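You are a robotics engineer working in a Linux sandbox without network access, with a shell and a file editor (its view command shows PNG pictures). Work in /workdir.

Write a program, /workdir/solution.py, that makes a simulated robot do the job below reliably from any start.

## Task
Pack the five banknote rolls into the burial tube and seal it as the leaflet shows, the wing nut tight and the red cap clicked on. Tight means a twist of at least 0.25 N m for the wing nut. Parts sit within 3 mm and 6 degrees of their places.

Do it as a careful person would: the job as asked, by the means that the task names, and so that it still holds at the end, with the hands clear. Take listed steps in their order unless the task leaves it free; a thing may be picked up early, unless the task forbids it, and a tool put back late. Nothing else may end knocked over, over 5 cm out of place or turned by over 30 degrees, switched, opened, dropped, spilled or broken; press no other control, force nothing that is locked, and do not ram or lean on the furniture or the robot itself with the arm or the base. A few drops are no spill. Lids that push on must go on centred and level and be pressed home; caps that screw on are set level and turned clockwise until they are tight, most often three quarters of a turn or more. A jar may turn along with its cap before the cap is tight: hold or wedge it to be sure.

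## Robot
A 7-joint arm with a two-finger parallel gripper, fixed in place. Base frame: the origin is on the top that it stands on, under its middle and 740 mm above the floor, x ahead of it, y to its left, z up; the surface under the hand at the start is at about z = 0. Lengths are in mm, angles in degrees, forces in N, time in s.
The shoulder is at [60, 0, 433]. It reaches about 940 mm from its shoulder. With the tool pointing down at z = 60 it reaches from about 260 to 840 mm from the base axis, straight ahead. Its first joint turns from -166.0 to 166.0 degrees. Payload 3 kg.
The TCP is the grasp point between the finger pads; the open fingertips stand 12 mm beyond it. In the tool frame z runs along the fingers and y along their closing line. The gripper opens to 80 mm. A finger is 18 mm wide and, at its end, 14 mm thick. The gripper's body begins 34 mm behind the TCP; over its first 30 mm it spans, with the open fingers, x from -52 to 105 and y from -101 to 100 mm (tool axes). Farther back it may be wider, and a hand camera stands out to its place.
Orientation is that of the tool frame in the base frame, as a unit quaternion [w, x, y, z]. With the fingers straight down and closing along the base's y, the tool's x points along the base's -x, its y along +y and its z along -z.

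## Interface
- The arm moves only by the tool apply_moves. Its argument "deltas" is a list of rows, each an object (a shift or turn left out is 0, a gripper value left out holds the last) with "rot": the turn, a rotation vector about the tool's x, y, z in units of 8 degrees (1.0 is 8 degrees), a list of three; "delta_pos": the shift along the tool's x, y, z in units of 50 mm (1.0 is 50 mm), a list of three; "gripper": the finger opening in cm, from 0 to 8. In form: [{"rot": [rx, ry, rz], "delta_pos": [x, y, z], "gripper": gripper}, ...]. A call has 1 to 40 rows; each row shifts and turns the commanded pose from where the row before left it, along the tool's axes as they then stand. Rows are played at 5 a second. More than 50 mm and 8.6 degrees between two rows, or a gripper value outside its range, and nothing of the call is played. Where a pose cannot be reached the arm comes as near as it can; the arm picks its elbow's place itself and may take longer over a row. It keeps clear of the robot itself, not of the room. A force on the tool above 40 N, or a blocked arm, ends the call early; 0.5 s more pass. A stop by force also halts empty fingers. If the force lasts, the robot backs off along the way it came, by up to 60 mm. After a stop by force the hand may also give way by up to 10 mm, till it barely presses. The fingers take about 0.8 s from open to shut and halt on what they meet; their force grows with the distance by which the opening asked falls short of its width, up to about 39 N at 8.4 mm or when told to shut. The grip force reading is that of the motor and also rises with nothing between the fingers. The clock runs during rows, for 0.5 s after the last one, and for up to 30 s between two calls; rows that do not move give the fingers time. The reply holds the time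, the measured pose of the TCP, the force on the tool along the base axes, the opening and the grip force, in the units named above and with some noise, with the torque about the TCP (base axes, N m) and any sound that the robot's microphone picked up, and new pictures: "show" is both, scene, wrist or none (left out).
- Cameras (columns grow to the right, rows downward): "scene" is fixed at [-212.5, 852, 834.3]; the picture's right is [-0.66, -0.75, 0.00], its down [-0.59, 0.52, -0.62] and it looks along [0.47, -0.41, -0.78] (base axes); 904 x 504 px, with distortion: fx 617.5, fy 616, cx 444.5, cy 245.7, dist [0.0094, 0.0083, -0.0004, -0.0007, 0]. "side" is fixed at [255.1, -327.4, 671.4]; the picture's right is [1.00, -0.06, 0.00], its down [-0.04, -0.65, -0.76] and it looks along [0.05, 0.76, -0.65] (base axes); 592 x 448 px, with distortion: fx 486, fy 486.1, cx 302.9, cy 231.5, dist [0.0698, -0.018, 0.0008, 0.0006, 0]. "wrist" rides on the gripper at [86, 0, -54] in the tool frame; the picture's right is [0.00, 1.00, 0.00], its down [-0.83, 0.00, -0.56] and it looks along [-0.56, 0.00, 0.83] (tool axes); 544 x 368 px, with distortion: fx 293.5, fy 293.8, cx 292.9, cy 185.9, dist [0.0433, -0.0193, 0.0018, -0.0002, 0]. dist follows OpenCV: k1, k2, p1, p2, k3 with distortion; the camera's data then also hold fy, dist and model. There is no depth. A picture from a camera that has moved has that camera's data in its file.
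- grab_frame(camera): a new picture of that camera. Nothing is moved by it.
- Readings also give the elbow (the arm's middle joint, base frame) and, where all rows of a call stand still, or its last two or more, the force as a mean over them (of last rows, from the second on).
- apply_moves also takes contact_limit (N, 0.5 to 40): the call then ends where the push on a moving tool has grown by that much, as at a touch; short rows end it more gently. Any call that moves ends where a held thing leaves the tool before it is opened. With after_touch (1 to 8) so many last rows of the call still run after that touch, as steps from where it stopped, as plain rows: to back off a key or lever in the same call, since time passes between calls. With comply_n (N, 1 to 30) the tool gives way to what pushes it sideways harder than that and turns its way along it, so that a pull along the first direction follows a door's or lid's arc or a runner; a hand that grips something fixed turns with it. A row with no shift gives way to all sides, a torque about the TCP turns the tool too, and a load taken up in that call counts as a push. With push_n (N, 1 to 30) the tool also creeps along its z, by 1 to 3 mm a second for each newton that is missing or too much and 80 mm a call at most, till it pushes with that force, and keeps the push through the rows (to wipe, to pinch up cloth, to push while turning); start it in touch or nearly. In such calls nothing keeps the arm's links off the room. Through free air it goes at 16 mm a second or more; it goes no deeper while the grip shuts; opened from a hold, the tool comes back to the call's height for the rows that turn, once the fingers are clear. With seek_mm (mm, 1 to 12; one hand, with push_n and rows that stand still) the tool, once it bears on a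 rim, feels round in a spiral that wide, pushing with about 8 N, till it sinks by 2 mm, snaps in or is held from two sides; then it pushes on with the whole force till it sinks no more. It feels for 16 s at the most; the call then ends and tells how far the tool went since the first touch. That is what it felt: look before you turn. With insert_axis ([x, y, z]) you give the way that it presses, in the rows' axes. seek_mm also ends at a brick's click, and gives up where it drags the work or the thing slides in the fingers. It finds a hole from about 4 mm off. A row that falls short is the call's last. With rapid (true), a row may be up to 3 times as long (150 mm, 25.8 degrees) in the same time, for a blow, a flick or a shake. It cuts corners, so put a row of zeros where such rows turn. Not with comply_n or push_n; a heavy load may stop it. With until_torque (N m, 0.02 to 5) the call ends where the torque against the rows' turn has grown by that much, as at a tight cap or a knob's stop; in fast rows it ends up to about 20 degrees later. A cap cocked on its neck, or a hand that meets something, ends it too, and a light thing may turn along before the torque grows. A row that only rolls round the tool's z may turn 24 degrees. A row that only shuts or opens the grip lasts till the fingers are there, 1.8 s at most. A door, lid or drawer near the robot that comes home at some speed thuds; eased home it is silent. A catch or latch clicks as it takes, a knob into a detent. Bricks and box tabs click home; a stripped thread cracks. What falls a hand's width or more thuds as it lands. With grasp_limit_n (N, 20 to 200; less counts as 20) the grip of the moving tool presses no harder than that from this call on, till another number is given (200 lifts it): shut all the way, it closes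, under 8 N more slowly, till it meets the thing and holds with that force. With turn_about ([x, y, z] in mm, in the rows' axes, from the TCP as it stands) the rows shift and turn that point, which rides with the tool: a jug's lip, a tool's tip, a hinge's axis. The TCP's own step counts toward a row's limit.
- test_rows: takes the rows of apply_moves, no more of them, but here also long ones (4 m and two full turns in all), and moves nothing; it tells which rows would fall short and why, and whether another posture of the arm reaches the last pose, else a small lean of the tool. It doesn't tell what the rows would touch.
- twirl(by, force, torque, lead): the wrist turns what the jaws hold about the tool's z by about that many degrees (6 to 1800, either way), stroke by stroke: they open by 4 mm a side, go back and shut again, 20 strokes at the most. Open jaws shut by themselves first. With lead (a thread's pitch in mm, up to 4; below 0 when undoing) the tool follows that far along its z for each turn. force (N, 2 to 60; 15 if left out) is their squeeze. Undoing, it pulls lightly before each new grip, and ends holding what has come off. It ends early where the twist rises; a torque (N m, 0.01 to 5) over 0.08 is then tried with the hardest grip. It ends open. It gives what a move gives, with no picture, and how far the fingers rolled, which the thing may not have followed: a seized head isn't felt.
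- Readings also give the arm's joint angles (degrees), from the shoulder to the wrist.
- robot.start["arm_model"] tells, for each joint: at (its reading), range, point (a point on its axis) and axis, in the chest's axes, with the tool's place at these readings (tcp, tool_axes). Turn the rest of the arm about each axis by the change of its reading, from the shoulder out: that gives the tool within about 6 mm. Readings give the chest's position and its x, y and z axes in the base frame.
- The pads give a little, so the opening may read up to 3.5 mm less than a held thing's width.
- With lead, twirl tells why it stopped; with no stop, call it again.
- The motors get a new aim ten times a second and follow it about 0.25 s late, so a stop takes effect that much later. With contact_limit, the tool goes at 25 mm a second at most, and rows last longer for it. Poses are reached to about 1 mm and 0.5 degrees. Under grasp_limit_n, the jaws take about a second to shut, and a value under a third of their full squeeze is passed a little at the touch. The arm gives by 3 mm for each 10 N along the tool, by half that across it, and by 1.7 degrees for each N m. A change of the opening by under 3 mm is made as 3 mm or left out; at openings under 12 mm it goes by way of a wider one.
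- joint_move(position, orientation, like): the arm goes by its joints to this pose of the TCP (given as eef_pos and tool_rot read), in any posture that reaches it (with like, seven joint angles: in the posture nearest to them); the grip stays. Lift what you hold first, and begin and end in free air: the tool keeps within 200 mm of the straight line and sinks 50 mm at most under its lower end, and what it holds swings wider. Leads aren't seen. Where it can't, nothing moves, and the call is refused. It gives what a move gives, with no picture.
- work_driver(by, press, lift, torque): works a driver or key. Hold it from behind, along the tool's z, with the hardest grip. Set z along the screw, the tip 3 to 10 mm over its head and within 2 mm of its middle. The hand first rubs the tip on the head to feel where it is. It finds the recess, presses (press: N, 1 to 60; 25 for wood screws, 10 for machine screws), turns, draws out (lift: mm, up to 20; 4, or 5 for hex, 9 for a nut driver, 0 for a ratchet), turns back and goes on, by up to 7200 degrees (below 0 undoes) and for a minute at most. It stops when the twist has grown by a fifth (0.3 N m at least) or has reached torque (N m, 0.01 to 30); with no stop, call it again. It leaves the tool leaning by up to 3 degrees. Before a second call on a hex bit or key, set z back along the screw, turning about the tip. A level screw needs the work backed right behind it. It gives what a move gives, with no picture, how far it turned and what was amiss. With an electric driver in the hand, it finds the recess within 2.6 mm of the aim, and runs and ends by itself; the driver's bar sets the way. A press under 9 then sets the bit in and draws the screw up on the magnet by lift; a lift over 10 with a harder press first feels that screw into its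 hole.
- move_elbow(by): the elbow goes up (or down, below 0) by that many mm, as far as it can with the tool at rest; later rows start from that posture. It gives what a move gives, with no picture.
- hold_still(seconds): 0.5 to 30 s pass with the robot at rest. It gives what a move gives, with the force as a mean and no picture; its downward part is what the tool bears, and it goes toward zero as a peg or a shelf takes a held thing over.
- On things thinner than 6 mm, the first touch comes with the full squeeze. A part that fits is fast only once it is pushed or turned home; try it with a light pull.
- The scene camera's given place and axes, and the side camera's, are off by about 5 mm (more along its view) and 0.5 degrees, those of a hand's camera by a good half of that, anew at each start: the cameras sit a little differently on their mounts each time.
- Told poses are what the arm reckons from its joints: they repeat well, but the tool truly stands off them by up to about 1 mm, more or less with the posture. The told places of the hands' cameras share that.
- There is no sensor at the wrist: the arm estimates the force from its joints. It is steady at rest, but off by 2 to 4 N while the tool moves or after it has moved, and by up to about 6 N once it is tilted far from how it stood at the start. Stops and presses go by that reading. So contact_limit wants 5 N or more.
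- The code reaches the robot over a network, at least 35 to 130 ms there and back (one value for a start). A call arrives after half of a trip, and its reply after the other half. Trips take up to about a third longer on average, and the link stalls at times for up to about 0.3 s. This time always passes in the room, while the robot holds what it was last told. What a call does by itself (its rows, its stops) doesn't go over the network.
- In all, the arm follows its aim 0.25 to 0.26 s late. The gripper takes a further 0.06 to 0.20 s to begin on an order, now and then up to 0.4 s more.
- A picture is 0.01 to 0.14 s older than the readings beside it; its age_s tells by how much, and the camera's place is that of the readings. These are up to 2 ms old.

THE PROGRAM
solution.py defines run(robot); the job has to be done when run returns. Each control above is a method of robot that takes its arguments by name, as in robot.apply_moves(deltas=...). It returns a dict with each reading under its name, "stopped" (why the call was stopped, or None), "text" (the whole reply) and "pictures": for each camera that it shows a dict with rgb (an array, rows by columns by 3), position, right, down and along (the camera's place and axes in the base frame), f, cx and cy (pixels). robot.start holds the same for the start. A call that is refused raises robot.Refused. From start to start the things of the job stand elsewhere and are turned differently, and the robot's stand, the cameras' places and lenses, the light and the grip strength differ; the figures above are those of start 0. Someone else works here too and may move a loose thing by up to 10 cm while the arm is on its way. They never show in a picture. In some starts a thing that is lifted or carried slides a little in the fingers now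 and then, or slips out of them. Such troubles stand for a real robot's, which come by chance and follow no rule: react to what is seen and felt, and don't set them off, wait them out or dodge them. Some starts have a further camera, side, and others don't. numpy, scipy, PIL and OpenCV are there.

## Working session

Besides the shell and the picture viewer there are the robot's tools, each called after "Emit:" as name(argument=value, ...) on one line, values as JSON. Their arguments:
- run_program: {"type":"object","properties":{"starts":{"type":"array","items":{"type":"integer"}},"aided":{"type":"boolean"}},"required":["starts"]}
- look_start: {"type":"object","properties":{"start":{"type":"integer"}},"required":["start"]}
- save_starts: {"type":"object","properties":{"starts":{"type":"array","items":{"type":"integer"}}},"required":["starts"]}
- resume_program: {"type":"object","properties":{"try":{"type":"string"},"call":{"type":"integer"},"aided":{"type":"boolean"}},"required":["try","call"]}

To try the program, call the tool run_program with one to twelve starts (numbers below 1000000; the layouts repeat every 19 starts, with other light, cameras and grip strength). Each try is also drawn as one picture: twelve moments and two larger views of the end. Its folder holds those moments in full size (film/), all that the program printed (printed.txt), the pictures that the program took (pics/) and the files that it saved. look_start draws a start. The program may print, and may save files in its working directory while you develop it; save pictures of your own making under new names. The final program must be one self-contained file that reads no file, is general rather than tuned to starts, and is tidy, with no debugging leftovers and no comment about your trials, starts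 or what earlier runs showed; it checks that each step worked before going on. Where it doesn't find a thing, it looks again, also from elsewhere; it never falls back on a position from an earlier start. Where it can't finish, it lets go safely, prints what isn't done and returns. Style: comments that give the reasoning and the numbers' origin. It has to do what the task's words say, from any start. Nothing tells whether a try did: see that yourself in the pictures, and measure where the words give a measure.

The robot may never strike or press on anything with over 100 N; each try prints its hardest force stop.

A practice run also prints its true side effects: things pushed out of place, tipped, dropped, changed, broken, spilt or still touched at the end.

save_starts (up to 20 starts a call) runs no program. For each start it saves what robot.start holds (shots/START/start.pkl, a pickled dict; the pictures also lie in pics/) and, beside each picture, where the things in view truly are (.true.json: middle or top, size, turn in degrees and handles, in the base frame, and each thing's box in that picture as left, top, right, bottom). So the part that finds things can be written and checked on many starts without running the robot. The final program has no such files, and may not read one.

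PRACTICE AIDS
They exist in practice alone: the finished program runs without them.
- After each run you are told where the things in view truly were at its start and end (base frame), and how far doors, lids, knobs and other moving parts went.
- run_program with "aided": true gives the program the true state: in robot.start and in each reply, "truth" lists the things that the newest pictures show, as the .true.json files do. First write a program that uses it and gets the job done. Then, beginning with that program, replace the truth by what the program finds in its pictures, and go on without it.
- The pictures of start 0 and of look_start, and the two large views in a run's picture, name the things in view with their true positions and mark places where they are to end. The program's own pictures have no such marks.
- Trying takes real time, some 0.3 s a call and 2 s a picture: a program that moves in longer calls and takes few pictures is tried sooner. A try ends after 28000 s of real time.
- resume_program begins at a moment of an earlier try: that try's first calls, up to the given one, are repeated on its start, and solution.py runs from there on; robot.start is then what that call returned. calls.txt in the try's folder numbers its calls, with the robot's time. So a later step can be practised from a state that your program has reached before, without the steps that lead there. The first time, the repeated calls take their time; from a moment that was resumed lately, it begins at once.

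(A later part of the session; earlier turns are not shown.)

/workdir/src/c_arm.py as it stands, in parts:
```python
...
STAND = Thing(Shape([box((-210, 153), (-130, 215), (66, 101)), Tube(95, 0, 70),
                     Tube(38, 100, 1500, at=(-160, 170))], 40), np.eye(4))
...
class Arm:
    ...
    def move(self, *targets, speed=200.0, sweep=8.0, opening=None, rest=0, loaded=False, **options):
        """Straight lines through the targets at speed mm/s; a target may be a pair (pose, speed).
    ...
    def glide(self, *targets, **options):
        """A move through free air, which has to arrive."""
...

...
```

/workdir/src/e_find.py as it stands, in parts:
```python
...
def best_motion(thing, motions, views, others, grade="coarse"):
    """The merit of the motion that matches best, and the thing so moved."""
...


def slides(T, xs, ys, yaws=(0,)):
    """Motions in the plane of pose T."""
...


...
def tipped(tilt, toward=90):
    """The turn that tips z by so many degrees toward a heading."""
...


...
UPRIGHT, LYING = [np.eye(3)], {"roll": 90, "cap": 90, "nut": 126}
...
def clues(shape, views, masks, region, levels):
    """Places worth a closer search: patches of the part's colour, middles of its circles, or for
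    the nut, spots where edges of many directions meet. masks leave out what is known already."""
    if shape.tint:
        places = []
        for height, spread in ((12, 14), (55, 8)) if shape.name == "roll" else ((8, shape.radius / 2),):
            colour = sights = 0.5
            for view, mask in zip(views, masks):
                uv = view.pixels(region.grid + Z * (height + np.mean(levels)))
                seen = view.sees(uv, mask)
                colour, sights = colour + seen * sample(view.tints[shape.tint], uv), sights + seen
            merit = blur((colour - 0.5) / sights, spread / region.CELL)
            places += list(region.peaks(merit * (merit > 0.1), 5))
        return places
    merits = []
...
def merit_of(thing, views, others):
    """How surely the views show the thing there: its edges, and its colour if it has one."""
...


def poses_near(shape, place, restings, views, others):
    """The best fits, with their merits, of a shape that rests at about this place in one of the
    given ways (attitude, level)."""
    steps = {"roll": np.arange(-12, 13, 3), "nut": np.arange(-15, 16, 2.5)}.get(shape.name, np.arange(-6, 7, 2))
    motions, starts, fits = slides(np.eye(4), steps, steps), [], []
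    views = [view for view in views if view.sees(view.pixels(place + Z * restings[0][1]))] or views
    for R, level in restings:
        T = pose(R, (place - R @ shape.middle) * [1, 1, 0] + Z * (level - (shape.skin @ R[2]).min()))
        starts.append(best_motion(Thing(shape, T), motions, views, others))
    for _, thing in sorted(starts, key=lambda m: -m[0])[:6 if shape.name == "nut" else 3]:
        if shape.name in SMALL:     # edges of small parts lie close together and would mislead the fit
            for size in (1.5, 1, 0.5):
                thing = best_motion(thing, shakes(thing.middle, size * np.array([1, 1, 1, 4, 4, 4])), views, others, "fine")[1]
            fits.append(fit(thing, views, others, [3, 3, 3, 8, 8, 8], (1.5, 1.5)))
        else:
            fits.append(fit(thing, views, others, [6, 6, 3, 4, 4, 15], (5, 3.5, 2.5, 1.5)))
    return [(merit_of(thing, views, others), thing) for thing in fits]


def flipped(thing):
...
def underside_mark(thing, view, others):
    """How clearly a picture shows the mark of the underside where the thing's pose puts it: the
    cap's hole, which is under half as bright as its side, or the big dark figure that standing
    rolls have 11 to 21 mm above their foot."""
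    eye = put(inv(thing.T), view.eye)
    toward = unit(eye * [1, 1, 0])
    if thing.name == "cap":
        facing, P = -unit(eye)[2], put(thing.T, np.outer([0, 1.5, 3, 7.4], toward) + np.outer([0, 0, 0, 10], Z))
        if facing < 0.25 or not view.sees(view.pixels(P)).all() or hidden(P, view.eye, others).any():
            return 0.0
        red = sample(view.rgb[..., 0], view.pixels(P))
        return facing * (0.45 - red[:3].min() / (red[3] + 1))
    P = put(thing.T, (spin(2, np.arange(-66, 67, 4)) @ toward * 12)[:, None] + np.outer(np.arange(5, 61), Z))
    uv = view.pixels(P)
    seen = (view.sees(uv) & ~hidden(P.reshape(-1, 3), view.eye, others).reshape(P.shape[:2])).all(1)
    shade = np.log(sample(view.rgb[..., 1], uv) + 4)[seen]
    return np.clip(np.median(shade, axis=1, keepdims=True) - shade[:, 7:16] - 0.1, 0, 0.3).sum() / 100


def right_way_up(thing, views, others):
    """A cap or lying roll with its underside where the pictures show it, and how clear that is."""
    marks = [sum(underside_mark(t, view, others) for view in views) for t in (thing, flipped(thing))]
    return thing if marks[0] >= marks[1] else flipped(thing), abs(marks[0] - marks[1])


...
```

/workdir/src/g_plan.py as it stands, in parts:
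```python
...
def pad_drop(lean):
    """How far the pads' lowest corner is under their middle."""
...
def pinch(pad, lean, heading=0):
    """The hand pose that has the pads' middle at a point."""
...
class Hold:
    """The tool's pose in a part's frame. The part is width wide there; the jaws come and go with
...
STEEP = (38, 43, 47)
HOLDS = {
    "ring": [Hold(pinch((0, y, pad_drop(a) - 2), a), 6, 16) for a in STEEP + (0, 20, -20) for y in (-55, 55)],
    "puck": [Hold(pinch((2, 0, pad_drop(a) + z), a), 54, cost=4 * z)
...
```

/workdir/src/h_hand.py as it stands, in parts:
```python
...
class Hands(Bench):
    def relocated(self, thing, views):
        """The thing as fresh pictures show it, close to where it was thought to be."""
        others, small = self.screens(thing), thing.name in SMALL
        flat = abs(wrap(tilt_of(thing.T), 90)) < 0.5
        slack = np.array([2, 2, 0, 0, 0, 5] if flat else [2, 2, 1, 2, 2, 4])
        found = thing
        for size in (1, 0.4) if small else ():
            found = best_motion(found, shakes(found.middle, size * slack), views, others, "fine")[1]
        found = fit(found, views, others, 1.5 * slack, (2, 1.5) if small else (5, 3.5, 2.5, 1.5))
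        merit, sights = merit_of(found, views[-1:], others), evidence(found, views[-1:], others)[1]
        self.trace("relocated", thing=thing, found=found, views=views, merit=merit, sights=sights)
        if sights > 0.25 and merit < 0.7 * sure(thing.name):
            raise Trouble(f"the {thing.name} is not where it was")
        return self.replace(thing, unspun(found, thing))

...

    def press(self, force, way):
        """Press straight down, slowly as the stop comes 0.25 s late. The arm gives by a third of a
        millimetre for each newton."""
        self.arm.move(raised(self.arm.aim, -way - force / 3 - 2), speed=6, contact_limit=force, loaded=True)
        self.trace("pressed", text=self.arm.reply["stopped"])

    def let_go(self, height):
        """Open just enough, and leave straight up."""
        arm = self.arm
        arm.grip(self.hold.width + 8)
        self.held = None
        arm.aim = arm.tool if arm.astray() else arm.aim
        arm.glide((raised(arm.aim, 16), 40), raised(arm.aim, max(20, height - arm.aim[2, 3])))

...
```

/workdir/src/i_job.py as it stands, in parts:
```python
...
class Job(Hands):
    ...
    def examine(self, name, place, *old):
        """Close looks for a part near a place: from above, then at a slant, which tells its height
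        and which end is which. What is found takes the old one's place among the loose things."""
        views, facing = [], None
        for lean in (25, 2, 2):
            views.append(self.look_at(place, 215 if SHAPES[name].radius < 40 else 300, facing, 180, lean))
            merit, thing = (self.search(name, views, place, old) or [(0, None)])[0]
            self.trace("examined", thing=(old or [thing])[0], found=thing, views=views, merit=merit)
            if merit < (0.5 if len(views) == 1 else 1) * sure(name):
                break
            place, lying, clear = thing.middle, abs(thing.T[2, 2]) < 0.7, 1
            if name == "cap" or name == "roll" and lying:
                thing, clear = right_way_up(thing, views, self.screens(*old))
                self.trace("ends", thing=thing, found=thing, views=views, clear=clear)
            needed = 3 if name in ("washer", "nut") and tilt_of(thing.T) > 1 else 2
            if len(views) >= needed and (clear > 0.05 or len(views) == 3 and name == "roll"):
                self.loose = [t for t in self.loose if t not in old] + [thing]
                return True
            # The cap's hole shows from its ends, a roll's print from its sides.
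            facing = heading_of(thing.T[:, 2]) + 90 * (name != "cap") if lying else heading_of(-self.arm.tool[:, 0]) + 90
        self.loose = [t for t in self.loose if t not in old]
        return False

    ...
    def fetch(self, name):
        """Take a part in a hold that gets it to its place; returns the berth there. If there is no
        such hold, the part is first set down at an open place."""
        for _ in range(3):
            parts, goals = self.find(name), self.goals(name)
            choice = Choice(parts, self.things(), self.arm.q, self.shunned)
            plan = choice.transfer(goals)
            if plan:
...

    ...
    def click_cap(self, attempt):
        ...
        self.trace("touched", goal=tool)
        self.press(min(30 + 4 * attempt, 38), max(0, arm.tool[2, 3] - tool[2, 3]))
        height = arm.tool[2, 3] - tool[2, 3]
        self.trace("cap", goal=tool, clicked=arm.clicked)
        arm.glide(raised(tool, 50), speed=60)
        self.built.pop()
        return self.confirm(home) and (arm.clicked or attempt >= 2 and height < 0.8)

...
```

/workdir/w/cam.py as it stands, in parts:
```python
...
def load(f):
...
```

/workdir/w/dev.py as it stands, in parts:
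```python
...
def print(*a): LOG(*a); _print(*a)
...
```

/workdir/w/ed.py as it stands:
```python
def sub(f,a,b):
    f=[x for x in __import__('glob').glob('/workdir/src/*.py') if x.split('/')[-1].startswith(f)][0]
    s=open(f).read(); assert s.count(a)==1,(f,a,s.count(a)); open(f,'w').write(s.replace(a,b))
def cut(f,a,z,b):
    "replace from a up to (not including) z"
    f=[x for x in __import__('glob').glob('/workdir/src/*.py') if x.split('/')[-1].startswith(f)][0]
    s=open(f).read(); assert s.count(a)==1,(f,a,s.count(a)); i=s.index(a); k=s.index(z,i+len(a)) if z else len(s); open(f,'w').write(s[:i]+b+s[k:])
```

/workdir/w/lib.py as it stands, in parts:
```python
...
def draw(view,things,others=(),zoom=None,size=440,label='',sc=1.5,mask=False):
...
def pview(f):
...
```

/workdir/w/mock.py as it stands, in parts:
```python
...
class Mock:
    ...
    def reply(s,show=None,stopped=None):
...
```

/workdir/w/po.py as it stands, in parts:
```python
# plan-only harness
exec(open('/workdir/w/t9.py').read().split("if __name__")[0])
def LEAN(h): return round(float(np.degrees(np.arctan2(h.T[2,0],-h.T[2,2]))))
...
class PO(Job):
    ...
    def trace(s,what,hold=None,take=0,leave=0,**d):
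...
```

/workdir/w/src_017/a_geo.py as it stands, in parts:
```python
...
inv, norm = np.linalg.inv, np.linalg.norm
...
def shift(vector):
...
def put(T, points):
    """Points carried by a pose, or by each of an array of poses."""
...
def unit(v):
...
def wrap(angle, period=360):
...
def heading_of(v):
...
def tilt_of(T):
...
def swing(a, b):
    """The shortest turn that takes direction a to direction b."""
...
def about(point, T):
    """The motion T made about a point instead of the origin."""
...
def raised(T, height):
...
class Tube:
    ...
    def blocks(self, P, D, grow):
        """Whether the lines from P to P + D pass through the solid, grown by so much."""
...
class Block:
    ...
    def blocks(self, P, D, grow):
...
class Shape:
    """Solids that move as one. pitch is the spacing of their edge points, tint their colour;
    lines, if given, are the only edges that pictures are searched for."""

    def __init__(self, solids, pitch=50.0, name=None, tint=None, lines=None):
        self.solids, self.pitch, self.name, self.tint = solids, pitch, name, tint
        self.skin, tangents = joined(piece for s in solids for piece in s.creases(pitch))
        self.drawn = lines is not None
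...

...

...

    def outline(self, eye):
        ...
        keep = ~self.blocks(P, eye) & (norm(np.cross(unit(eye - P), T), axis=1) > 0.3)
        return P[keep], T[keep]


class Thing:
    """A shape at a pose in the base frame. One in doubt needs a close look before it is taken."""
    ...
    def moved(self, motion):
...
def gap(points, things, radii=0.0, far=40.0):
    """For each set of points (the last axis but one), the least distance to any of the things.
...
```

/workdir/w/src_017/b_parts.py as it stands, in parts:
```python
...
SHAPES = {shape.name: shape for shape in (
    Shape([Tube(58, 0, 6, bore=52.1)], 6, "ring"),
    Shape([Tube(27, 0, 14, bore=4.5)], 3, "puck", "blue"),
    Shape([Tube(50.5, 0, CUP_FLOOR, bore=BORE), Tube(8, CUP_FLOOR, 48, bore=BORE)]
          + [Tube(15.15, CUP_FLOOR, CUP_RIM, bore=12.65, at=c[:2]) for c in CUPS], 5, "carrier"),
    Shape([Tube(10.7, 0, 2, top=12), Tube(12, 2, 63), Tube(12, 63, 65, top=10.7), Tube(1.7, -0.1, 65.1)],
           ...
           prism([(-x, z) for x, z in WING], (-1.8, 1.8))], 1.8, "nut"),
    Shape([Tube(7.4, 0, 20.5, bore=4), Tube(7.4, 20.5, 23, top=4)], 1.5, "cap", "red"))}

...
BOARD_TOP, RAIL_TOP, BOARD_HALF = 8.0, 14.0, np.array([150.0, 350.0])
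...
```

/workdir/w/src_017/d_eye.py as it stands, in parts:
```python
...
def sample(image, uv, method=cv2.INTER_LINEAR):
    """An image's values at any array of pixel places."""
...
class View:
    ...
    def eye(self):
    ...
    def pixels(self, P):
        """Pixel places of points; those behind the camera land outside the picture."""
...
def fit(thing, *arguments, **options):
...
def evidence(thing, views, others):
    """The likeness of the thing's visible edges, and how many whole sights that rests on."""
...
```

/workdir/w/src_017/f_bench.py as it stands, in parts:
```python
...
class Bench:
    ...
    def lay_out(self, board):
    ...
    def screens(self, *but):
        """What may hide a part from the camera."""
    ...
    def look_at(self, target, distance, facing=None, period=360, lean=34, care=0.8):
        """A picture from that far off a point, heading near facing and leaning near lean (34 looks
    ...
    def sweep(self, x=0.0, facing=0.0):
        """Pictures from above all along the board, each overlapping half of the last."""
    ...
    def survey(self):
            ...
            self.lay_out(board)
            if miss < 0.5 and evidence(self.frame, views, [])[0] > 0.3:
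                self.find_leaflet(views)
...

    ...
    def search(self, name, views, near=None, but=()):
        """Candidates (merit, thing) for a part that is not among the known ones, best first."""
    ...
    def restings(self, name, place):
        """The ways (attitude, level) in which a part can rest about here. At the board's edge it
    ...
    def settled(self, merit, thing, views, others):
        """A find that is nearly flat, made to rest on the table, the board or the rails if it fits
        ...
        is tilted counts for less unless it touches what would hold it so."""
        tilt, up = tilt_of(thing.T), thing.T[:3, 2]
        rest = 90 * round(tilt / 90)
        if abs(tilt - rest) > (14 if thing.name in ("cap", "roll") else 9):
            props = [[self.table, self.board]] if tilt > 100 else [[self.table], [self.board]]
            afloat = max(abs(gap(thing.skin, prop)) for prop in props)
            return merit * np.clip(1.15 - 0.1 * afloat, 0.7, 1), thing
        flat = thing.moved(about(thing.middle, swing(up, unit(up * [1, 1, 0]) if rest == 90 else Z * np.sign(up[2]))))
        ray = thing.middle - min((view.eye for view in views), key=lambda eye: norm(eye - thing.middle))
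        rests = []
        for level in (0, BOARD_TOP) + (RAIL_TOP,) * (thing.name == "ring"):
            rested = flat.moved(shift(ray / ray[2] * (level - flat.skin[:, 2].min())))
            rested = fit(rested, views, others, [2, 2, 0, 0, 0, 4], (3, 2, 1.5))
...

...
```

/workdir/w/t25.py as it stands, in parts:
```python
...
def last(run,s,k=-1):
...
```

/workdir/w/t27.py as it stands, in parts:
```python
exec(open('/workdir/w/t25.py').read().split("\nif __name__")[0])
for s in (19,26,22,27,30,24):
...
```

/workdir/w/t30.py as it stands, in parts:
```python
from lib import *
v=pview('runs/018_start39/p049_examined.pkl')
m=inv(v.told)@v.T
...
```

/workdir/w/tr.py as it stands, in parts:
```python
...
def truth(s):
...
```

```bash
cd /workdir && export OMP_NUM_THREADS=1 OPENBLAS_NUM_THREADS=1 && cat > /tmp/e.py <<'E'
import sys; sys.path.insert(0,'/workdir/w')
from ed import *
# survey acceptance
sub('f','''        for _ in range(3):
            self.lay_out(board)
            views = self.sweep()''','''        for least in (0.33, 0.3, 0.25):     # the foot's likeness is 0.4 to 0.6 when all is right
            self.lay_out(board)
            views = self.sweep()''')
sub('f','''            if miss < 0.5 and evidence(self.frame, views, [])[0] > 0.3:''',
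'''            self.trace("calibrated", miss=miss, foot=str([round(evidence(self.foot, [view], [STAND])[0], 2) for view in views[-3:]]))
            if miss < 0.5 and all(evidence(self.foot, [view], [STAND])[0] > least for view in views[-3:]):''')
# press
cut('h','    def press(self','    def let_go(','''    def press(self, force, way):
        """Press straight down, slowly as the stop comes 0.25 s late, and ease off again. The arm
        gives by up to half a millimetre for each newton."""
        arm, give = self.arm, force / 2 + 2
        if not arm.move(raised(arm.aim, -way - give), speed=6, contact_limit=force, loaded=True):
            arm.move(raised(arm.aim, give), speed=25, loaded=True)
        self.trace("pressed", text=self.arm.reply["stopped"])

''')
sub('i','min(30 + 4 * attempt, 38)','min(30 + 3 * attempt, 36)')
sub('i','''        arm.glide(raised(tool, 50), speed=60)
        self.built.pop()''','''        arm.glide(raised(tool, 50), speed=60, loaded=True)
        self.built.pop()''')
# cap end
sub('e','''    cap's hole, which is under half as bright as its side, or the big dark figure that standing
    rolls have 11 to 21 mm above their foot."""''','''    cap's hole, or the big dark figure that standing rolls have 11 to 21 mm above their foot."""''')
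sub('e','''        return facing * (0.45 - red[:3].min() / (red[3] + 1))''','''        # The hole is under a tenth as bright as the cap's side; the closed end 0.4 even in shade.
        return facing * np.clip(np.log(0.2 * red[3] / (red[:3].min() + 1) + 1e-3), -1, 1) / 3''')
# rests
sub('i','''        places = []
        for k in np.argsort(-merit):
            if low[k] > shape.high[0] + 10 and all''','''        inside = (BOARD_HALF - np.abs(put(inv(self.board.T), grid)[:, :2])).min(1)
        places = []
        for k in np.argsort(-merit):
            if min(low[k] - 10, inside[k] + 8) > shape.high[0] and all''')
sub('g','''    "ring": [Hold(pinch((0, y, pad_drop(a) - 2), a), 6, 16) for a in STEEP + (0, 20, -20) for y in (-55, 55)],''',
'''    "ring": [Hold(pinch((0, y, pad_drop(a) + z), a), 6, 16, 10 * (z + 2))
             for a in STEEP + (0, 20, -20) for y in (-55, 55) for z in (-2, 0.8)],''')
# settled
cut('f','''        tilt, up = tilt_of(thing.T), thing.T[:3, 2]''','''        ray = thing.middle''','''        tilt, up = tilt_of(thing.T), thing.T[:3, 2]
        rest = min((0, 90, 180, LYING.get(thing.name, 0)), key=lambda angle: abs(angle - tilt))
        if abs(tilt - rest) > (22 if thing.name in ("cap", "roll") else 9):
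            props = [[self.table, self.board]] if tilt > 100 else [[self.table], [self.board]]
            afloat = max(abs(gap(thing.skin, prop)) for prop in props)
            return merit * np.clip(1.15 - 0.1 * afloat, 0.7, 1), thing
        flat = thing.moved(about(thing.middle, swing(up, tipped(rest, heading_of(up)) @ Z)))
        if rest == LYING["nut"]:        # on both wing tips
            wings, level = flat.T[:3, 0], unit(np.cross(Z, up))
            flat = flat.moved(about(thing.middle, swing(wings, level * np.sign(wings @ level))))
''')
sub('h','''        flat = abs(wrap(tilt_of(thing.T), 90)) < 0.5
''','''        flat = min(abs(wrap(tilt_of(thing.T), 90)), abs(tilt_of(thing.T) - LYING["nut"])) < 0.5
''')
# examine
sub('i','''        views, facing = [], None
        for lean in (25, 2, 2):
            views.append(self.look_at(place, 215 if SHAPES[name].radius < 40 else 300, facing, 180, lean))
            merit, thing = (self.search(name, views, place, old) or [(0, None)])[0]
''','''        views, facing, thing, others = [], None, None, self.screens(*old)
        for lean in (25, 2, 2):
            views.append(self.look_at(place, 215 if SHAPES[name].radius < 40 else 300, facing, 180, lean))
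            found = self.search(name, views, place, old)
            if thing:       # what the earlier looks made of it stays in the running
                thing = fit(thing, views, others, [2, 2, 2, 3, 3, 3], (2, 1.5))
                found.append(self.settled(merit_of(thing, views, others), thing, views, others))
            merit, thing = max(found, key=lambda f: f[0], default=(0, None))
''')
sub('i','right_way_up(thing, views, self.screens(*old))','right_way_up(thing, views, others)')
E
python3 /tmp/e.py && cat w/po.py && cat w/t25.py
```

```text
# plan-only harness
exec(open('/workdir/w/t9.py').read().split("if __name__")[0])
def LEAN(h): return round(float(np.degrees(np.arctan2(h.T[2,0],-h.T[2,2]))))
def NAME(t): return t.name or [k for k,v in globals().items() if v is t.shape][:1]
def blame(tool,op,things):
    return [(NAME(t),round(float(gap(put(tool,HAND_BODY),[t])),1),round(float(gap(put(tool,finger_points(op)),[t])),1)) for t in things if room(tool[None],op,[t])[0]<5]
class PO(Job):
    out=''; jitter=0
    def say(s,x): s.out+=x
    def goto(s,q): s.arm.q=q; s.arm.tool=s.arm.aim=frames(q)[6]
    def travel(s,q):
        t0=time.time(); r=route(s.arm.q,q,s.things()+[LOW_LAYER],s.body()); s.goto(q)
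        if len(r)>2 or time.time()-t0>3: s.say(f'[route {len(r)} {time.time()-t0:.0f}s]')
    def find(s,name):
        return [t for t in s.loose if t.name==name]
    def trace(s,what,hold=None,take=0,leave=0,**d):
        if hold: s.say(f" {'RE' if what=='restage' else ''}{LEAN(hold)}{'e' if hold.width in (65,23) or hold.width>45 and s.part in ('nut','roll') else ''}{'' if hold in HOLDS[s.part] else '*'} c{take:.0f}/{leave:.0f}")
    def take(s,thing,hold,berth):
        s.hold=hold; s.arm.width=80; s.travel(berth.q); s.loose.remove(thing); s.arm.width=hold.width
        s.held=Thing(thing.shape,inv(hold.T)).moved(about(Z*PAD,pose(turn(s.rng.normal(0,[.3,1,.3])*s.jitter)[:3,:3],s.rng.normal(0,[1,.3,1])*s.jitter)))
    def deliver(s,berth):
        s.travel(berth.q); g=berth.goal; seat=g.T@berth.turned_by@inv(s.held.T); depth=g.depth or g.fall[1]
        way=[raised(seat,max(berth.top[2,3]-seat[2,3],depth+12)),raised(seat,depth+8)]
        if room(np.array(between(*way,10,10)),s.arm.width,s.things()).min()<-1: raise Trouble('no room bring')
        (lift,),(clear,)=lowest_lift(seat[None],s.hold.width+8,s.things(),g.fall)
        if clear<-1 and g.depth: raise Trouble(f'no room lower {blame(raised(seat,lift),s.hold.width+8,s.things())}')
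        if lift>1: s.say(f' f{lift:.0f}')
        sh=s.held.shape; s.held=None; s.arm.width=80; return Thing(sh,g.T@berth.turned_by)
    def confirm(s,t): s.built.append(t); return True
    def back_off(s): pass
    def tighten(s,a):
        s.built[-1]=Thing(SHAPES['nut'],s.foot.T@shift(Z*NUT_DOWN)); s.hover(put(s.built[-1].T@shift(Z*7.5)@HOLDS['nut'][0].T,Z*12),(240,120,0),[0]); s.say(f' h{strain(s.arm.q):.0f}'); return True
    def click_cap(s,a):
        T=s.hover(put(s.built[-1].T,Z*23),[0],(0,4,8,12)); s.say(f' h{strain(s.arm.q):.0f} l{180-tilt_of(T):.0f}'); return True
def scene(s,flip,seed=0):
    b=bench(s); b.__class__=PO; b.rng=np.random.default_rng(seed); b.shunned=[]
    b.loose=[flipped(t) if flip and tilt_of(t.T)>45 and t.name in('roll','cap') else t for t in b.loose]
    b.loose=[t for t in b.loose if t.name!='nut' or tilt_of(t.T)<45]+[Thing(t.shape,pose(R,t.middle*[1,1,0]-R@t.shape.middle*[1,1,0]+Z*(b.level(t.middle)-(t.shape.skin@R[2]).min()))) for t in b.loose if t.name=='nut' and tilt_of(t.T)>=45 for R in [spin(2,heading_of(t.T[:,2])+180*flip-90)@tipped(126)]]
    return b
def play(b,only=None):
    global print
    _p=print; print=lambda x: b.say(' !'+x.split(': ',1)[-1].replace('the hand finds no way to put the','NOWAY').replace(' in its place.',''))
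    try:
        for what,name,work in b.steps():
            b.part=name; t0=time.time()
            if not any(t.name==name for t in b.loose) and what.startswith('put') or only and name not in only:
                if what.startswith('put'):
                    b.built.append(Thing(SHAPES[name],b.goals(name)[0].T)); b.loose=[t for t in b.loose if t is not ([x for x in b.loose if x.name==name]+[0])[0]]
                continue
            b.say('; '+name+'L'*any(t.name==name and tilt_of(t.T)>45 for t in b.loose))
            try: b.persist(name,work)
            except Trouble as e:
                b.say(' FAIL'); b.held=None
                if what.startswith('put'): b.built.append(Thing(SHAPES[name],b.goals(name)[0].T)); b.loose=[t for t in b.loose if t is not ([x for x in b.loose if x.name==name]+[0])[0]]
            if time.time()-t0>10: b.say(f' ({time.time()-t0:.0f}s)')
    finally: print=_p
    return b.out
if __name__=='__main__':
    for a in sys.argv[1:]:
        s=int(a.rstrip('f')); b=scene(s,a.endswith('f')); b.jitter=float(os.environ.get('J',0)); t0=time.time(); print(a,play(b),f'T{time.time()-t0:.0f}',flush=True)
exec(open('/workdir/w/t22.py').read().split("\nif __name__")[0])
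def last(run,s,k=-1):
    f=sorted(glob.glob(f'/workdir/runs/{run:03d}_start{s}/state*.pkl'))[k]; return st(run,s,int(f[-7:-4]))
def blame(tool,op,things):
    return [(t.name or [k for k,v in globals().items() if v is t.shape][:1],round(float(gap(put(tool,HAND_BODY),[t])),1),round(float(gap(put(tool,finger_points(op)),[t])),1)) for t in things if room(tool[None],op,[t])[0]<5]
if __name__=='__main__':
  b=last(17,25); print([(t.name,t.middle.round()) for t in b.loose+b.built[-2:]])
  home=Thing(SHAPES["cap"], b.goals("cap")[0].T); tool=shift(put(home.T, Z * (home.shape.high[2] + FINGERTIP))) @ stance(0)
  print(tool[:3,3],[len(postures(tool@turn(Z*a))) for a in range(0,360,40)], [best_posture([tool@turn(Z*a),raised(tool@turn(Z*a),50)],b.things(),b.arm.q) is not None for a in range(0,360,40)])
  q=postures(tool); print(arm_gap(q,b.things()).max(), [(t.name,arm_gap(q,[t]).max().round()) for t in b.things()])
```

```bash
cd /workdir && export OMP_NUM_THREADS=1 OPENBLAS_NUM_THREADS=1 && cat > w/t34.py <<'E'
exec(open('/workdir/w/t25.py').read().split("if __name__=='__main__':\n  b=last")[0])
def replay(run,s,ns,name,place):
    fs=sorted(glob.glob(f'/workdir/runs/{run:03d}_start{s}/state*.pkl')); f=[x for x in fs if int(x[-7:-4])<ns[0]][-1]; b=st(run,s,int(f[-7:-4]))
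    V=[pview(glob.glob(f'runs/{run:03d}_start{s}/p{n:03d}_examined.pkl')[0]) for n in ns]; it=iter(V)
    b.__class__=Job; b.look_at=lambda *a,**k: next(it)
    def tr(what,found=None,merit=None,clear=None,**k):
        if found is not None: print('  ',what,(found.middle-place).round(1),round(tilt_of(found.T)),round(heading_of(found.T[:,2])),merit and round(merit,2),clear and round(clear,2))
    b.trace=tr; old=[t for t in b.loose if t.name==name]
    try: print(s,b.examine(name,np.array(place,float),*old))
    except StopIteration: print(s,'wants more')
def truth_of(run,s,n):
    l=[l for l in open(f'runs/{run:03d}_start{s}/log.txt') if l.startswith(f'#{n} ') and 'examined' in l][0]
    E=np.array(re.search(r'E\[(.*?)\]',l)[1].split(),float); d=pickle.load(open(f'runs/{run:03d}_start{s}/p{n:03d}_examined.pkl','rb'))
    return Thing(SHAPES[d['name']],d['found']).middle-E, d['name']
for s,ns in ((41,(273,276,278)),(41,(291,294,296)),(41,(305,307,309)),(38,(374,376)),(41,(416,418)),(46,(371,374,376)),(49,(375,378,380)),(42,(395,397,399))):
    c,name=truth_of(18,s,ns[0]); replay(18,s,ns,name,c)
E
python3 w/t34.py
```

```text
   examined [-4.9  5.5  1.3] 90 -66 0.32 None
   examined [12.3 12.   4.7] 90 -106 0.24 None
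41 False
   examined [3.1 7.5 1.3] 90 -86 0.34 None
   examined [0.6 0.3 0.3] 126 -76 0.3 None
   examined [0.8 0.2 0.3] 126 -75 0.32 None
41 True
   examined [-0.4  6.7  1.3] 90 -91 0.34 None
   examined [0.1 0.2 0.3] 126 -77 0.33 None
   examined [0.1 0.4 0.3] 126 -78 0.34 None
41 True
   examined [ 0.2 -1.1  2.5] 109 -164 0.51 None
   ends [ 0.2 -1.1  2.5] 109 -164 None 0.0
   examined [ 0.6 -1.   0.4] 108 -163 0.43 None
   ends [ 0.6 -1.   0.4] 108 -163 None 0.0
38 wants more
   examined [ 2.7 -0.6  0.3] 90 -17 0.4 None
   ends [ 2.7 -0.6  0.3] 90 -17 None 0.0
   examined [ 2.9 -0.4  0.3] 90 -17 0.45 None
   ends [ 2.9 -0.4  0.3] 90 163 None 0.16
41 True
   examined [0.6 0.6 0.4] 90 -1 0.6 None
   ends [0.6 0.6 0.4] 90 -1 None 0.0
   examined [-0.1 -0.3  0.4] 90 -1 0.47 None
   ends [-0.1 -0.3  0.4] 90 -1 None 0.15
46 True
   examined [ 0.5 -0.7  0.4] 90 25 0.55 None
   ends [ 0.5 -0.7  0.4] 90 25 None 0.0
   examined [ 0.4 -0.4  0.4] 90 25 0.59 None
   ends [ 0.4 -0.4  0.4] 90 -155 None 0.15
49 True
   examined [-0.  -1.7  0.4] 90 -91 0.49 None
   ends [-0.  -1.7  0.4] 90 -91 None 0.0
   examined [-0.1 -1.9  0.4] 90 -92 0.52 None
   ends [-0.1 -1.9  0.4] 90 88 None 0.14
42 True
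```

```bash
cd /workdir && export OMP_NUM_THREADS=1 OPENBLAS_NUM_THREADS=1 && cat > w/t35.py <<'E'
exec(open('/workdir/w/t34.py').read().split("for s,ns in")[0])
ims=[]
for s,ns in ((38,(374,376)),(41,(416,418))):
    c,name=truth_of(18,s,ns[0]); print(c)
    V=[pview(f'runs/018_start{s}/p{n:03d}_examined.pkl') for n in ns]
    t=Thing(SHAPES['cap'],V[1].d['found']); up=t.T[:3,2]; f=t.moved(about(t.middle,swing(up,unit(up*[1,1,0])))); f=f.moved(shift(c-f.middle))
    for x in (f,flipped(f)):
        y=fit(x,V,[],[2,2,0,0,0,4],(2,1.5)); z=fit(y,V,[],[2,2,2,8,8,8],(2,1.5,1.5))
        print(s,merit_of(x,V,[]),merit_of(y,V,[]),y.middle-c,merit_of(z,V,[]),z.middle-c,tilt_of(z.T),merit_of(t,V,[]))
        ims+=[draw(v,[x],zoom=t,size=330) for v in V]
cv2.imwrite('/tmp/a.png',np.vstack([np.hstack(ims[:4]),np.hstack(ims[4:])]))
E
python3 w/t35.py; python3 - <<'E'
import sys; sys.path.insert(0,'/workdir/w')
import tr
for s in range(19): print(s,[(t['centre'],t['tilt'],t['yaw'],t['size']) for t in tr.truth(s) if t['name'].endswith('cap')])
E
```

```text
[450.04 110.    15.99]
38 0.28839864560901857 0.3648218520633073 [ 0.46 -0.96 -0.  ] 0.23601849153572255 [ 0.27 -1.03  2.35] 79.2053906295807 0.5359561637787432
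38 0.2215877314902617 0.27499727992022016 [ 0.39 -1.   -0.  ] 0.3123661375002131 [ 0.23 -1.05 -0.29] 86.44168376874075 0.5359561637787432
[ 432.97 -294.     15.04]
41 0.20747438938463533 0.26435610433054957 [0.44 0.24 0.  ] 0.20750267624486 [0.26 0.33 2.16] 83.45287790430227 0.49669326526468865
41 0.31437852993899945 0.3561725005854113 [0.74 0.18 0.  ] 0.3768467671682009 [0.41 0.33 0.98] 86.78918260045367 0.49669326526468865
0 [([450.0, 111.0, 16.0], 90, -165.0, [15.0, 15.0, 23.0])]
1 [([-58.0, -566.0, 8.0], 90, 1.0, [15.0, 15.0, 23.0])]
2 [([464.0, -373.0, 16.0], 90, -102.0, [15.0, 15.0, 23.0])]
3 [([433.0, -293.0, 16.0], 90, 170.0, [15.0, 15.0, 23.0])]
4 [([209.0, -385.0, 7.0], 90, -1.0, [15.0, 15.0, 23.0])]
5 [([13.0, -504.0, 16.0], 90, -154.0, [15.0, 15.0, 23.0])]
6 [([317.0, -297.0, 15.0], 90, 17.0, [15.0, 15.0, 23.0])]
7 [([293.0, 60.0, 16.0], 90, -101.0, [15.0, 15.0, 23.0])]
8 [([349.0, -49.0, 16.0], 90, -1.0, [15.0, 15.0, 23.0])]
9 [([466.0, -304.0, 16.0], 90, 128.0, [15.0, 15.0, 23.0])]
10 [([60.0, -373.0, 16.0], 90, 163.0, [15.0, 15.0, 23.0])]
11 [([186.0, -336.0, 16.0], 90, 24.0, [15.0, 15.0, 23.0])]
12 [([480.0, -265.0, 7.0], 90, 0.0, [15.0, 15.0, 23.0])]
13 [([265.0, -595.0, 8.0], 90, -52.0, [15.0, 15.0, 23.0])]
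14 [([454.0, -268.0, 15.0], 90, -97.0, [15.0, 15.0, 23.0])]
15 [([405.0, -34.0, 16.0], 90, -50.0, [15.0, 15.0, 23.0])]
16 [([435.0, -395.0, 16.0], 90, 26.0, [15.0, 15.0, 23.0])]
17 [([349.0, -289.0, 16.0], 90, 123.0, [15.0, 15.0, 23.0])]
18 [([198.0, -334.0, 15.0], 90, 66.0, [15.0, 15.0, 23.0])]
```

View /tmp/a.png

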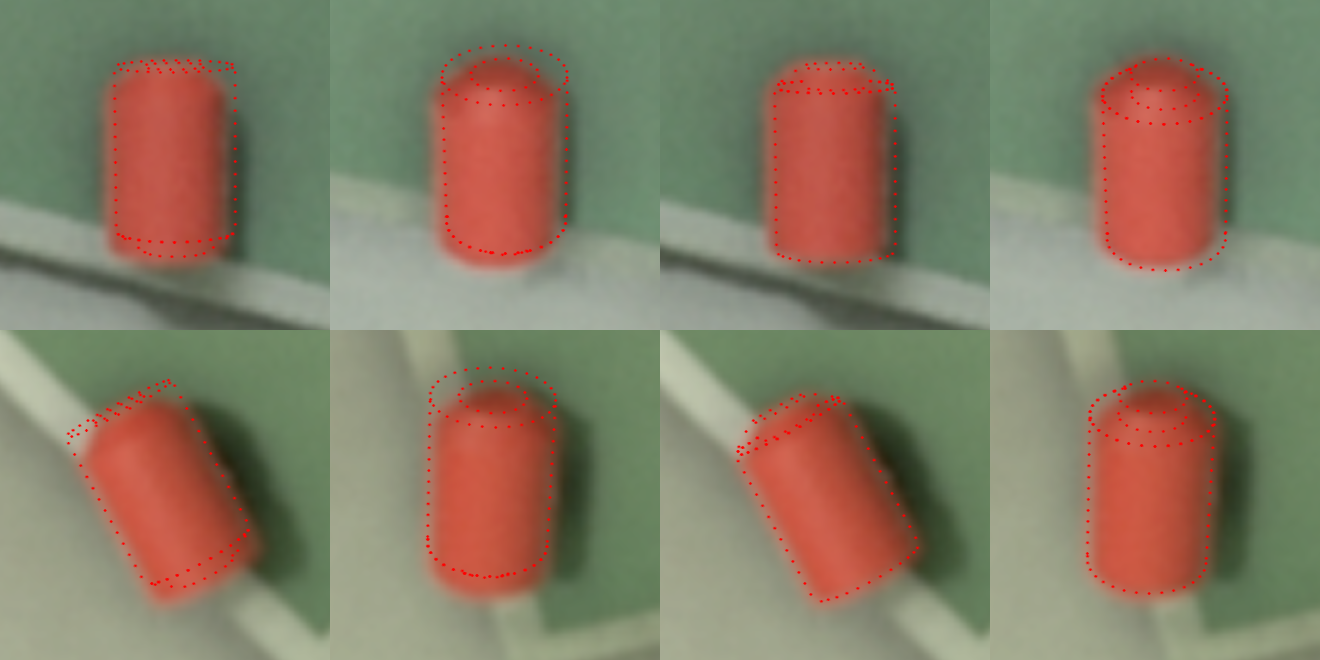

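```bash
cd /workdir && export OMP_NUM_THREADS=1 OPENBLAS_NUM_THREADS=1 && cat > /tmp/e.py <<'E'
import sys; sys.path.insert(0,'/workdir/w')
from ed import *
sub('a','''    lines, if given, are the only edges that pictures are searched for."""

    def __init__(self, solids, pitch=50.0, name=None, tint=None, lines=None):
        self.solids, self.pitch, self.name, self.tint = solids, pitch, name, tint
''','''    lines, if given, are the only edges that pictures are searched for. Above the height dome,
    edges are rounded off and show only against the background."""

    def __init__(self, solids, pitch=50.0, name=None, tint=None, lines=None, dome=np.inf):
        self.solids, self.pitch, self.name, self.tint, self.dome = solids, pitch, name, tint, dome
''')
sub('a','''        return P[keep], T[keep]


class Thing''','''        soft = P[:, 2] > self.dome
        if soft.any():
            keep[soft] &= ~self.blocks(P[soft], 2 * P[soft] - eye)
        return P[keep], T[keep]


class Thing''')
sub('b','1.5, "cap", "red")','1.5, "cap", "red", dome=20)')
sub('e','''    motions, starts, fits = slides(np.eye(4), steps, steps), [], []''','''    motions, starts, fits = slides(np.eye(4), steps, steps), {}, []''')
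sub('e','''        starts.append(best_motion(Thing(shape, T), motions, views, others))
    for _, thing in sorted(starts, key=lambda m: -m[0])[:6 if shape.name == "nut" else 3]:
''','''        starts.setdefault(round(tilt_of(T) / 45), []).append(best_motion(Thing(shape, T), motions, views, others))
    for _, thing in (start for alike in starts.values() for start in sorted(alike, key=lambda s: -s[0])[:3]):
''')
E
python3 /tmp/e.py && time python3 w/t34.py
```

```text
   examined [-4.9  5.5  1.3] 90 -66 0.32 None
   examined [0.1 0.4 0.3] 126 -77 0.31 None
   examined [0.  0.5 0.3] 126 -77 0.32 None
41 True
   examined [3.1 7.5 1.3] 90 -86 0.34 None
   examined [0.8 0.1 0.3] 126 -75 0.31 None
   examined [0.3 0.6 0.3] 126 -78 0.31 None
41 True
   examined [12.6 17.   1.3] 90 -117 0.34 None
   examined [0.1 0.2 0.3] 126 -77 0.33 None
   examined [0.1 0.4 0.3] 126 -78 0.34 None
41 True
   examined [ 0.3 -1.1 -0.6] 90 -164 0.54 None
   ends [ 0.3 -1.1 -0.6] 90 -164 None 0.0
   examined [ 0.4 -1.  -0.6] 90 -165 0.64 None
   ends [ 0.4 -1.  -0.6] 90 -165 None 0.16
38 True
   examined [0.4 0.1 0.3] 90 163 0.57 None
   ends [0.4 0.1 0.3] 90 163 None 0.0
   examined [0.6 0.3 0.3] 90 163 0.65 None
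   ends [0.6 0.3 0.3] 90 163 None 0.16
41 True
   examined [1.5 0.6 1.5] 21 -2 0.61 None
   ends [1.5 0.6 1.5] 21 -2 None 0.28
   examined [ 0.1 -0.3  0.4] 90 -1 0.53 None
   ends [ 0.1 -0.3  0.4] 90 -1 None 0.15
46 True
   examined [ 0.6 -0.6  0.4] 90 25 0.53 None
   ends [ 0.6 -0.6  0.4] 90 25 None 0.0
   examined [-1.7 -1.3  0.4] 90 -156 0.6 None
   ends [-1.7 -1.3  0.4] 90 -156 None 0.16
49 True
   examined [-0.1 -1.6  2.7] 14 -101 0.54 None
   ends [-0.1 -1.6  2.7] 14 -101 None 0.31
   examined [-0.1 -1.8  0.6] 16 -99 0.58 None
   ends [-0.1 -1.8  0.6] 16 -99 None 0.52
42 True
real	1m3.539s
user	1m3.382s
sys	0m0.136s
```

```bash
cd /workdir && export OMP_NUM_THREADS=1 OPENBLAS_NUM_THREADS=1 && cat > w/t35.py <<'E'
exec(open('/workdir/w/t34.py').read().split("for s,ns in")[0])
ims=[]
for s,ns in ((42,(395,397)),(49,(375,378))):
    c,name=truth_of(18,s,ns[0]); print(c)
    V=[pview(f'runs/018_start{s}/p{n:03d}_examined.pkl') for n in ns]
    b=last(18,s); F=[b.settled(m,t,V,[]) for m,t in poses_near(SHAPES['cap'],c,b.restings('cap',c),V,[])]
    F.sort(key=lambda f:-f[0]); print([(round(m,2),round(tilt_of(t.T)),(t.middle-c).round(1)) for m,t in F])
    for m,x in (F[0],F[1]):
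        ims+=[draw(v,[x],zoom=Thing(x.shape,V[1].d['found']),size=330) for v in V]
cv2.imwrite('/tmp/a.png',np.vstack([np.hstack(ims[:4]),np.hstack(ims[4:])]))
E
python3 w/t35.py
```

```text
[ 208.97 -384.97    6.98]
[(np.float64(0.58), 15, array([-0.1, -1.7,  0.6])), (np.float64(0.54), 90, array([-0. ,  0.2,  0.4])), (np.float64(0.53), 90, array([-0. ,  0.4,  0.4])), (np.float64(0.5), 90, array([-0.1, -2. ,  0.4]))]
[ 185.99 -337.05   15.  ]
[(np.float64(0.6), 90, array([-1.7, -1.4,  0.4])), (np.float64(0.58), 90, array([ 0.5, -0.4,  0.4])), (np.float64(0.58), 90, array([ 0.5, -0.4,  0.4])), (np.float64(0.44), 0, array([ 3.4,  1.2, -3.5])), (np.float64(0.44), 0, array([ 3.4,  1.2, -3.5]))]
```

View /tmp/a.png

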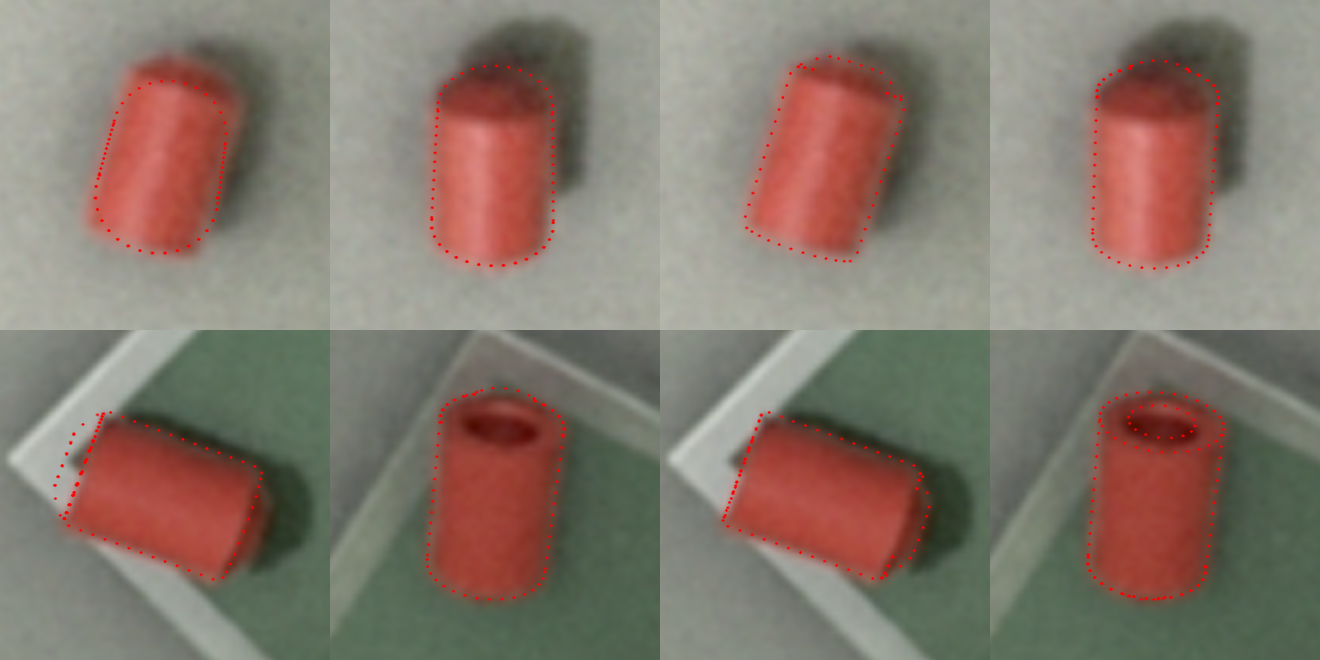

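```bash
cd /workdir && export OMP_NUM_THREADS=1 OPENBLAS_NUM_THREADS=1 && cat > w/t33.py <<'E'
from lib import *
ims=[]
for d in sorted(glob.glob('runs/01[2-8]_start*')):
    fs=[f for f in sorted(glob.glob(d+'/p*_ends.pkl')) if pickle.load(open(f,'rb'))['name']=='cap'][:9]
    for f in fs:
        v=pview(f); t=Thing(SHAPES['cap'],v.d['found'])
        x=max((t,flipped(t)),key=lambda x:-unit(put(inv(x.T),v.eye))[2])
        eye=put(inv(x.T),v.eye); fa=-unit(eye)[2]
        if fa<.25: continue
        side=unit(np.cross(Z,eye)); P=np.outer([-5.7,-1.5,1.5,5.7],side)+np.arange(-3,3.1,.5)[:,None,None]*Z
        L=sample(v.rgb.sum(2),v.pixels(put(x.T,P)))+10
        r=(L[:,1:3].max(1)/L[:,[0,3]].min(1)).min()
        red=sample(v.rgb[...,0],v.pixels(put(x.T,P)))+4
        r2=(red[:,1:3].mean(1)/red[:,[0,3]].mean(1)).min()
        ims.append(draw(v,[],zoom=t,size=150,label=f"{d[-2:]} {r:.2f} {r2:.2f}"))
while len(ims)%10: ims.append(ims[0]*0)
cv2.imwrite('/tmp/a.png',np.vstack([np.hstack(ims[i:i+10]) for i in range(0,len(ims),10)]))
E
python3 w/t33.py; sed -n '/^#380/,/^#407/p' runs/018_start49/log.txt | cut -c1-190
```

```text
#380 796s examined cap d[0. 0. 0.] r[0. 0. 0.] E[ 0.4 -0.4  0.4] t90/90 merit=0.61
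#380 796s ends cap d[0. 0. 0.] r[0. 0. 0.] E[ 0.4 -0.4  0.4] t90/90 clear=0.07
#380 796s plan cap p[ 160.  -353.8  147.4] w79.6 g0.1 F[ 0.5 -1.3  1.8] take=26.35 leave=25.93 lean=62 w=15.0
#382 805s relocated cap d[-1.8 -0.4 -0. ] r[-0. -0. -0.] E[-1.4 -0.8  0.4] t90/90 merit=0.52 sights=1.0
#384 807s relocated cap d[0.2 0.1 0. ] r[ 0. -0.  0.] E[-1.1 -0.7  0.4] t90/90 merit=0.5 sights=1.0
#387 811s gripped p[ 180.6 -339.8   24.8] w14.4 g20.5 F[-0.6 -1.9 -0.1] off[ 0.7  0.4 -0.4] 
#390 819s in hand cap d[0.5 0.2 2. ] r[0.6 5.2 0. ] E[ 0.4 -0.3  3.2] t5/180 merit=0.59
#390 819s stack None d[ 0.7  0.3 -0.2] r[-0.   0.2 -0.1] 
#392 822s in hand cap d[-0.6 -0.4  0.3] r[ 0.2  4.2 -0. ] E[-0.5 -0.6  3. ] t5/175 merit=0.62
#392 822s stack None d[ 0.2  0.1 -0.5] r[-0. -0. -0.] 
   #394 STOP apply_moves: stopped in row 3: the force on the tool changed by as much as was asked; the commanded pose now lies on the row's line, as far along as the tool got
#394 824s lowered p[357.6  -2.1 213.8] w14.4 g19.9 F[-0.4  0.9  2.5] off[ 0.4 -0.3 12.6] lift=0.0
#395 842s felt p[359.7  -3.8 213.2] w14.4 g20.1 F[ 2.4  2.6 10.3] off[ 2.5 -2.  12. ] 
   #396 STOP apply_moves: stopped in row 3: the force on the tool changed by as much as was asked; the commanded pose now lies on the row's line, as far along as the tool got
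#396 843s lowered p[359.4  -4.  213.2] w14.4 g20.6 F[ 0.3 -0.2  2.5] off[-0.3 -0.2 12. ] lift=0.0
   #397 STOP apply_moves: stopped in row 2: it sank and bears again, or is held from two sides; the commanded pose is now the measured one
#397 852s felt p[367.5  -6.9 199.9] w14.4 g19.9 F[-0.2 -0.5  2.6] off[ 7.8 -3.1 -1.3] text=stopped in row 2: it sank and bears again, or is held from two sides; the commanded pose is now the
#398 853s lowered p[367.7  -7.  199.7] w14.4 g20.0 F[ 0.  -1.1  5.5] off[ 0.2 -0.1 -1.5] lift=0.0
   #399 SOUND ['heard: thud']
#401 857s stack None d[ 0.5  0.3 -0.6] r[-0.1  0.1 -0.1] 
#401 857s placed cap d[ 1.7 -0.2 -0.6] r[-0.   0.4 -0.1] E[-127.3   78.3  188.2] t0/90 merit=0.0 sights=1.0 free=0.0 dz=7.95 tilt=3.07
#403 861s stack None d[-0.2  0.3  0.6] r[-0.1  0.2  0. ] 
#403 861s placed cap d[0.9 0.5 0.6] r[0.1 0.3 0. ] E[-128.2   79.   189.5] t0/90 merit=0.0 sights=1.0 free=0.0 dz=24.19 tilt=11.1
#405 864s stack None d[-0.2  0.4  0.5] r[-0.1  0.1  0.1] 
#405 864s placed cap d[-0.   0.5  0.4] r[-0.1  0.1  0.1] E[-129.1   79.   189.3] t0/90 merit=0.0 sights=1.0 free=0.0 dz=68.55 tilt=4.03
The cap is not yet as it should be.
#407 866s examined cap d[ 128.4  -81.4 -189.5] r[  18.5  120.7 -121.5] E[-0.7 -2.9 -0.6] t90/90 merit=0.41
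```

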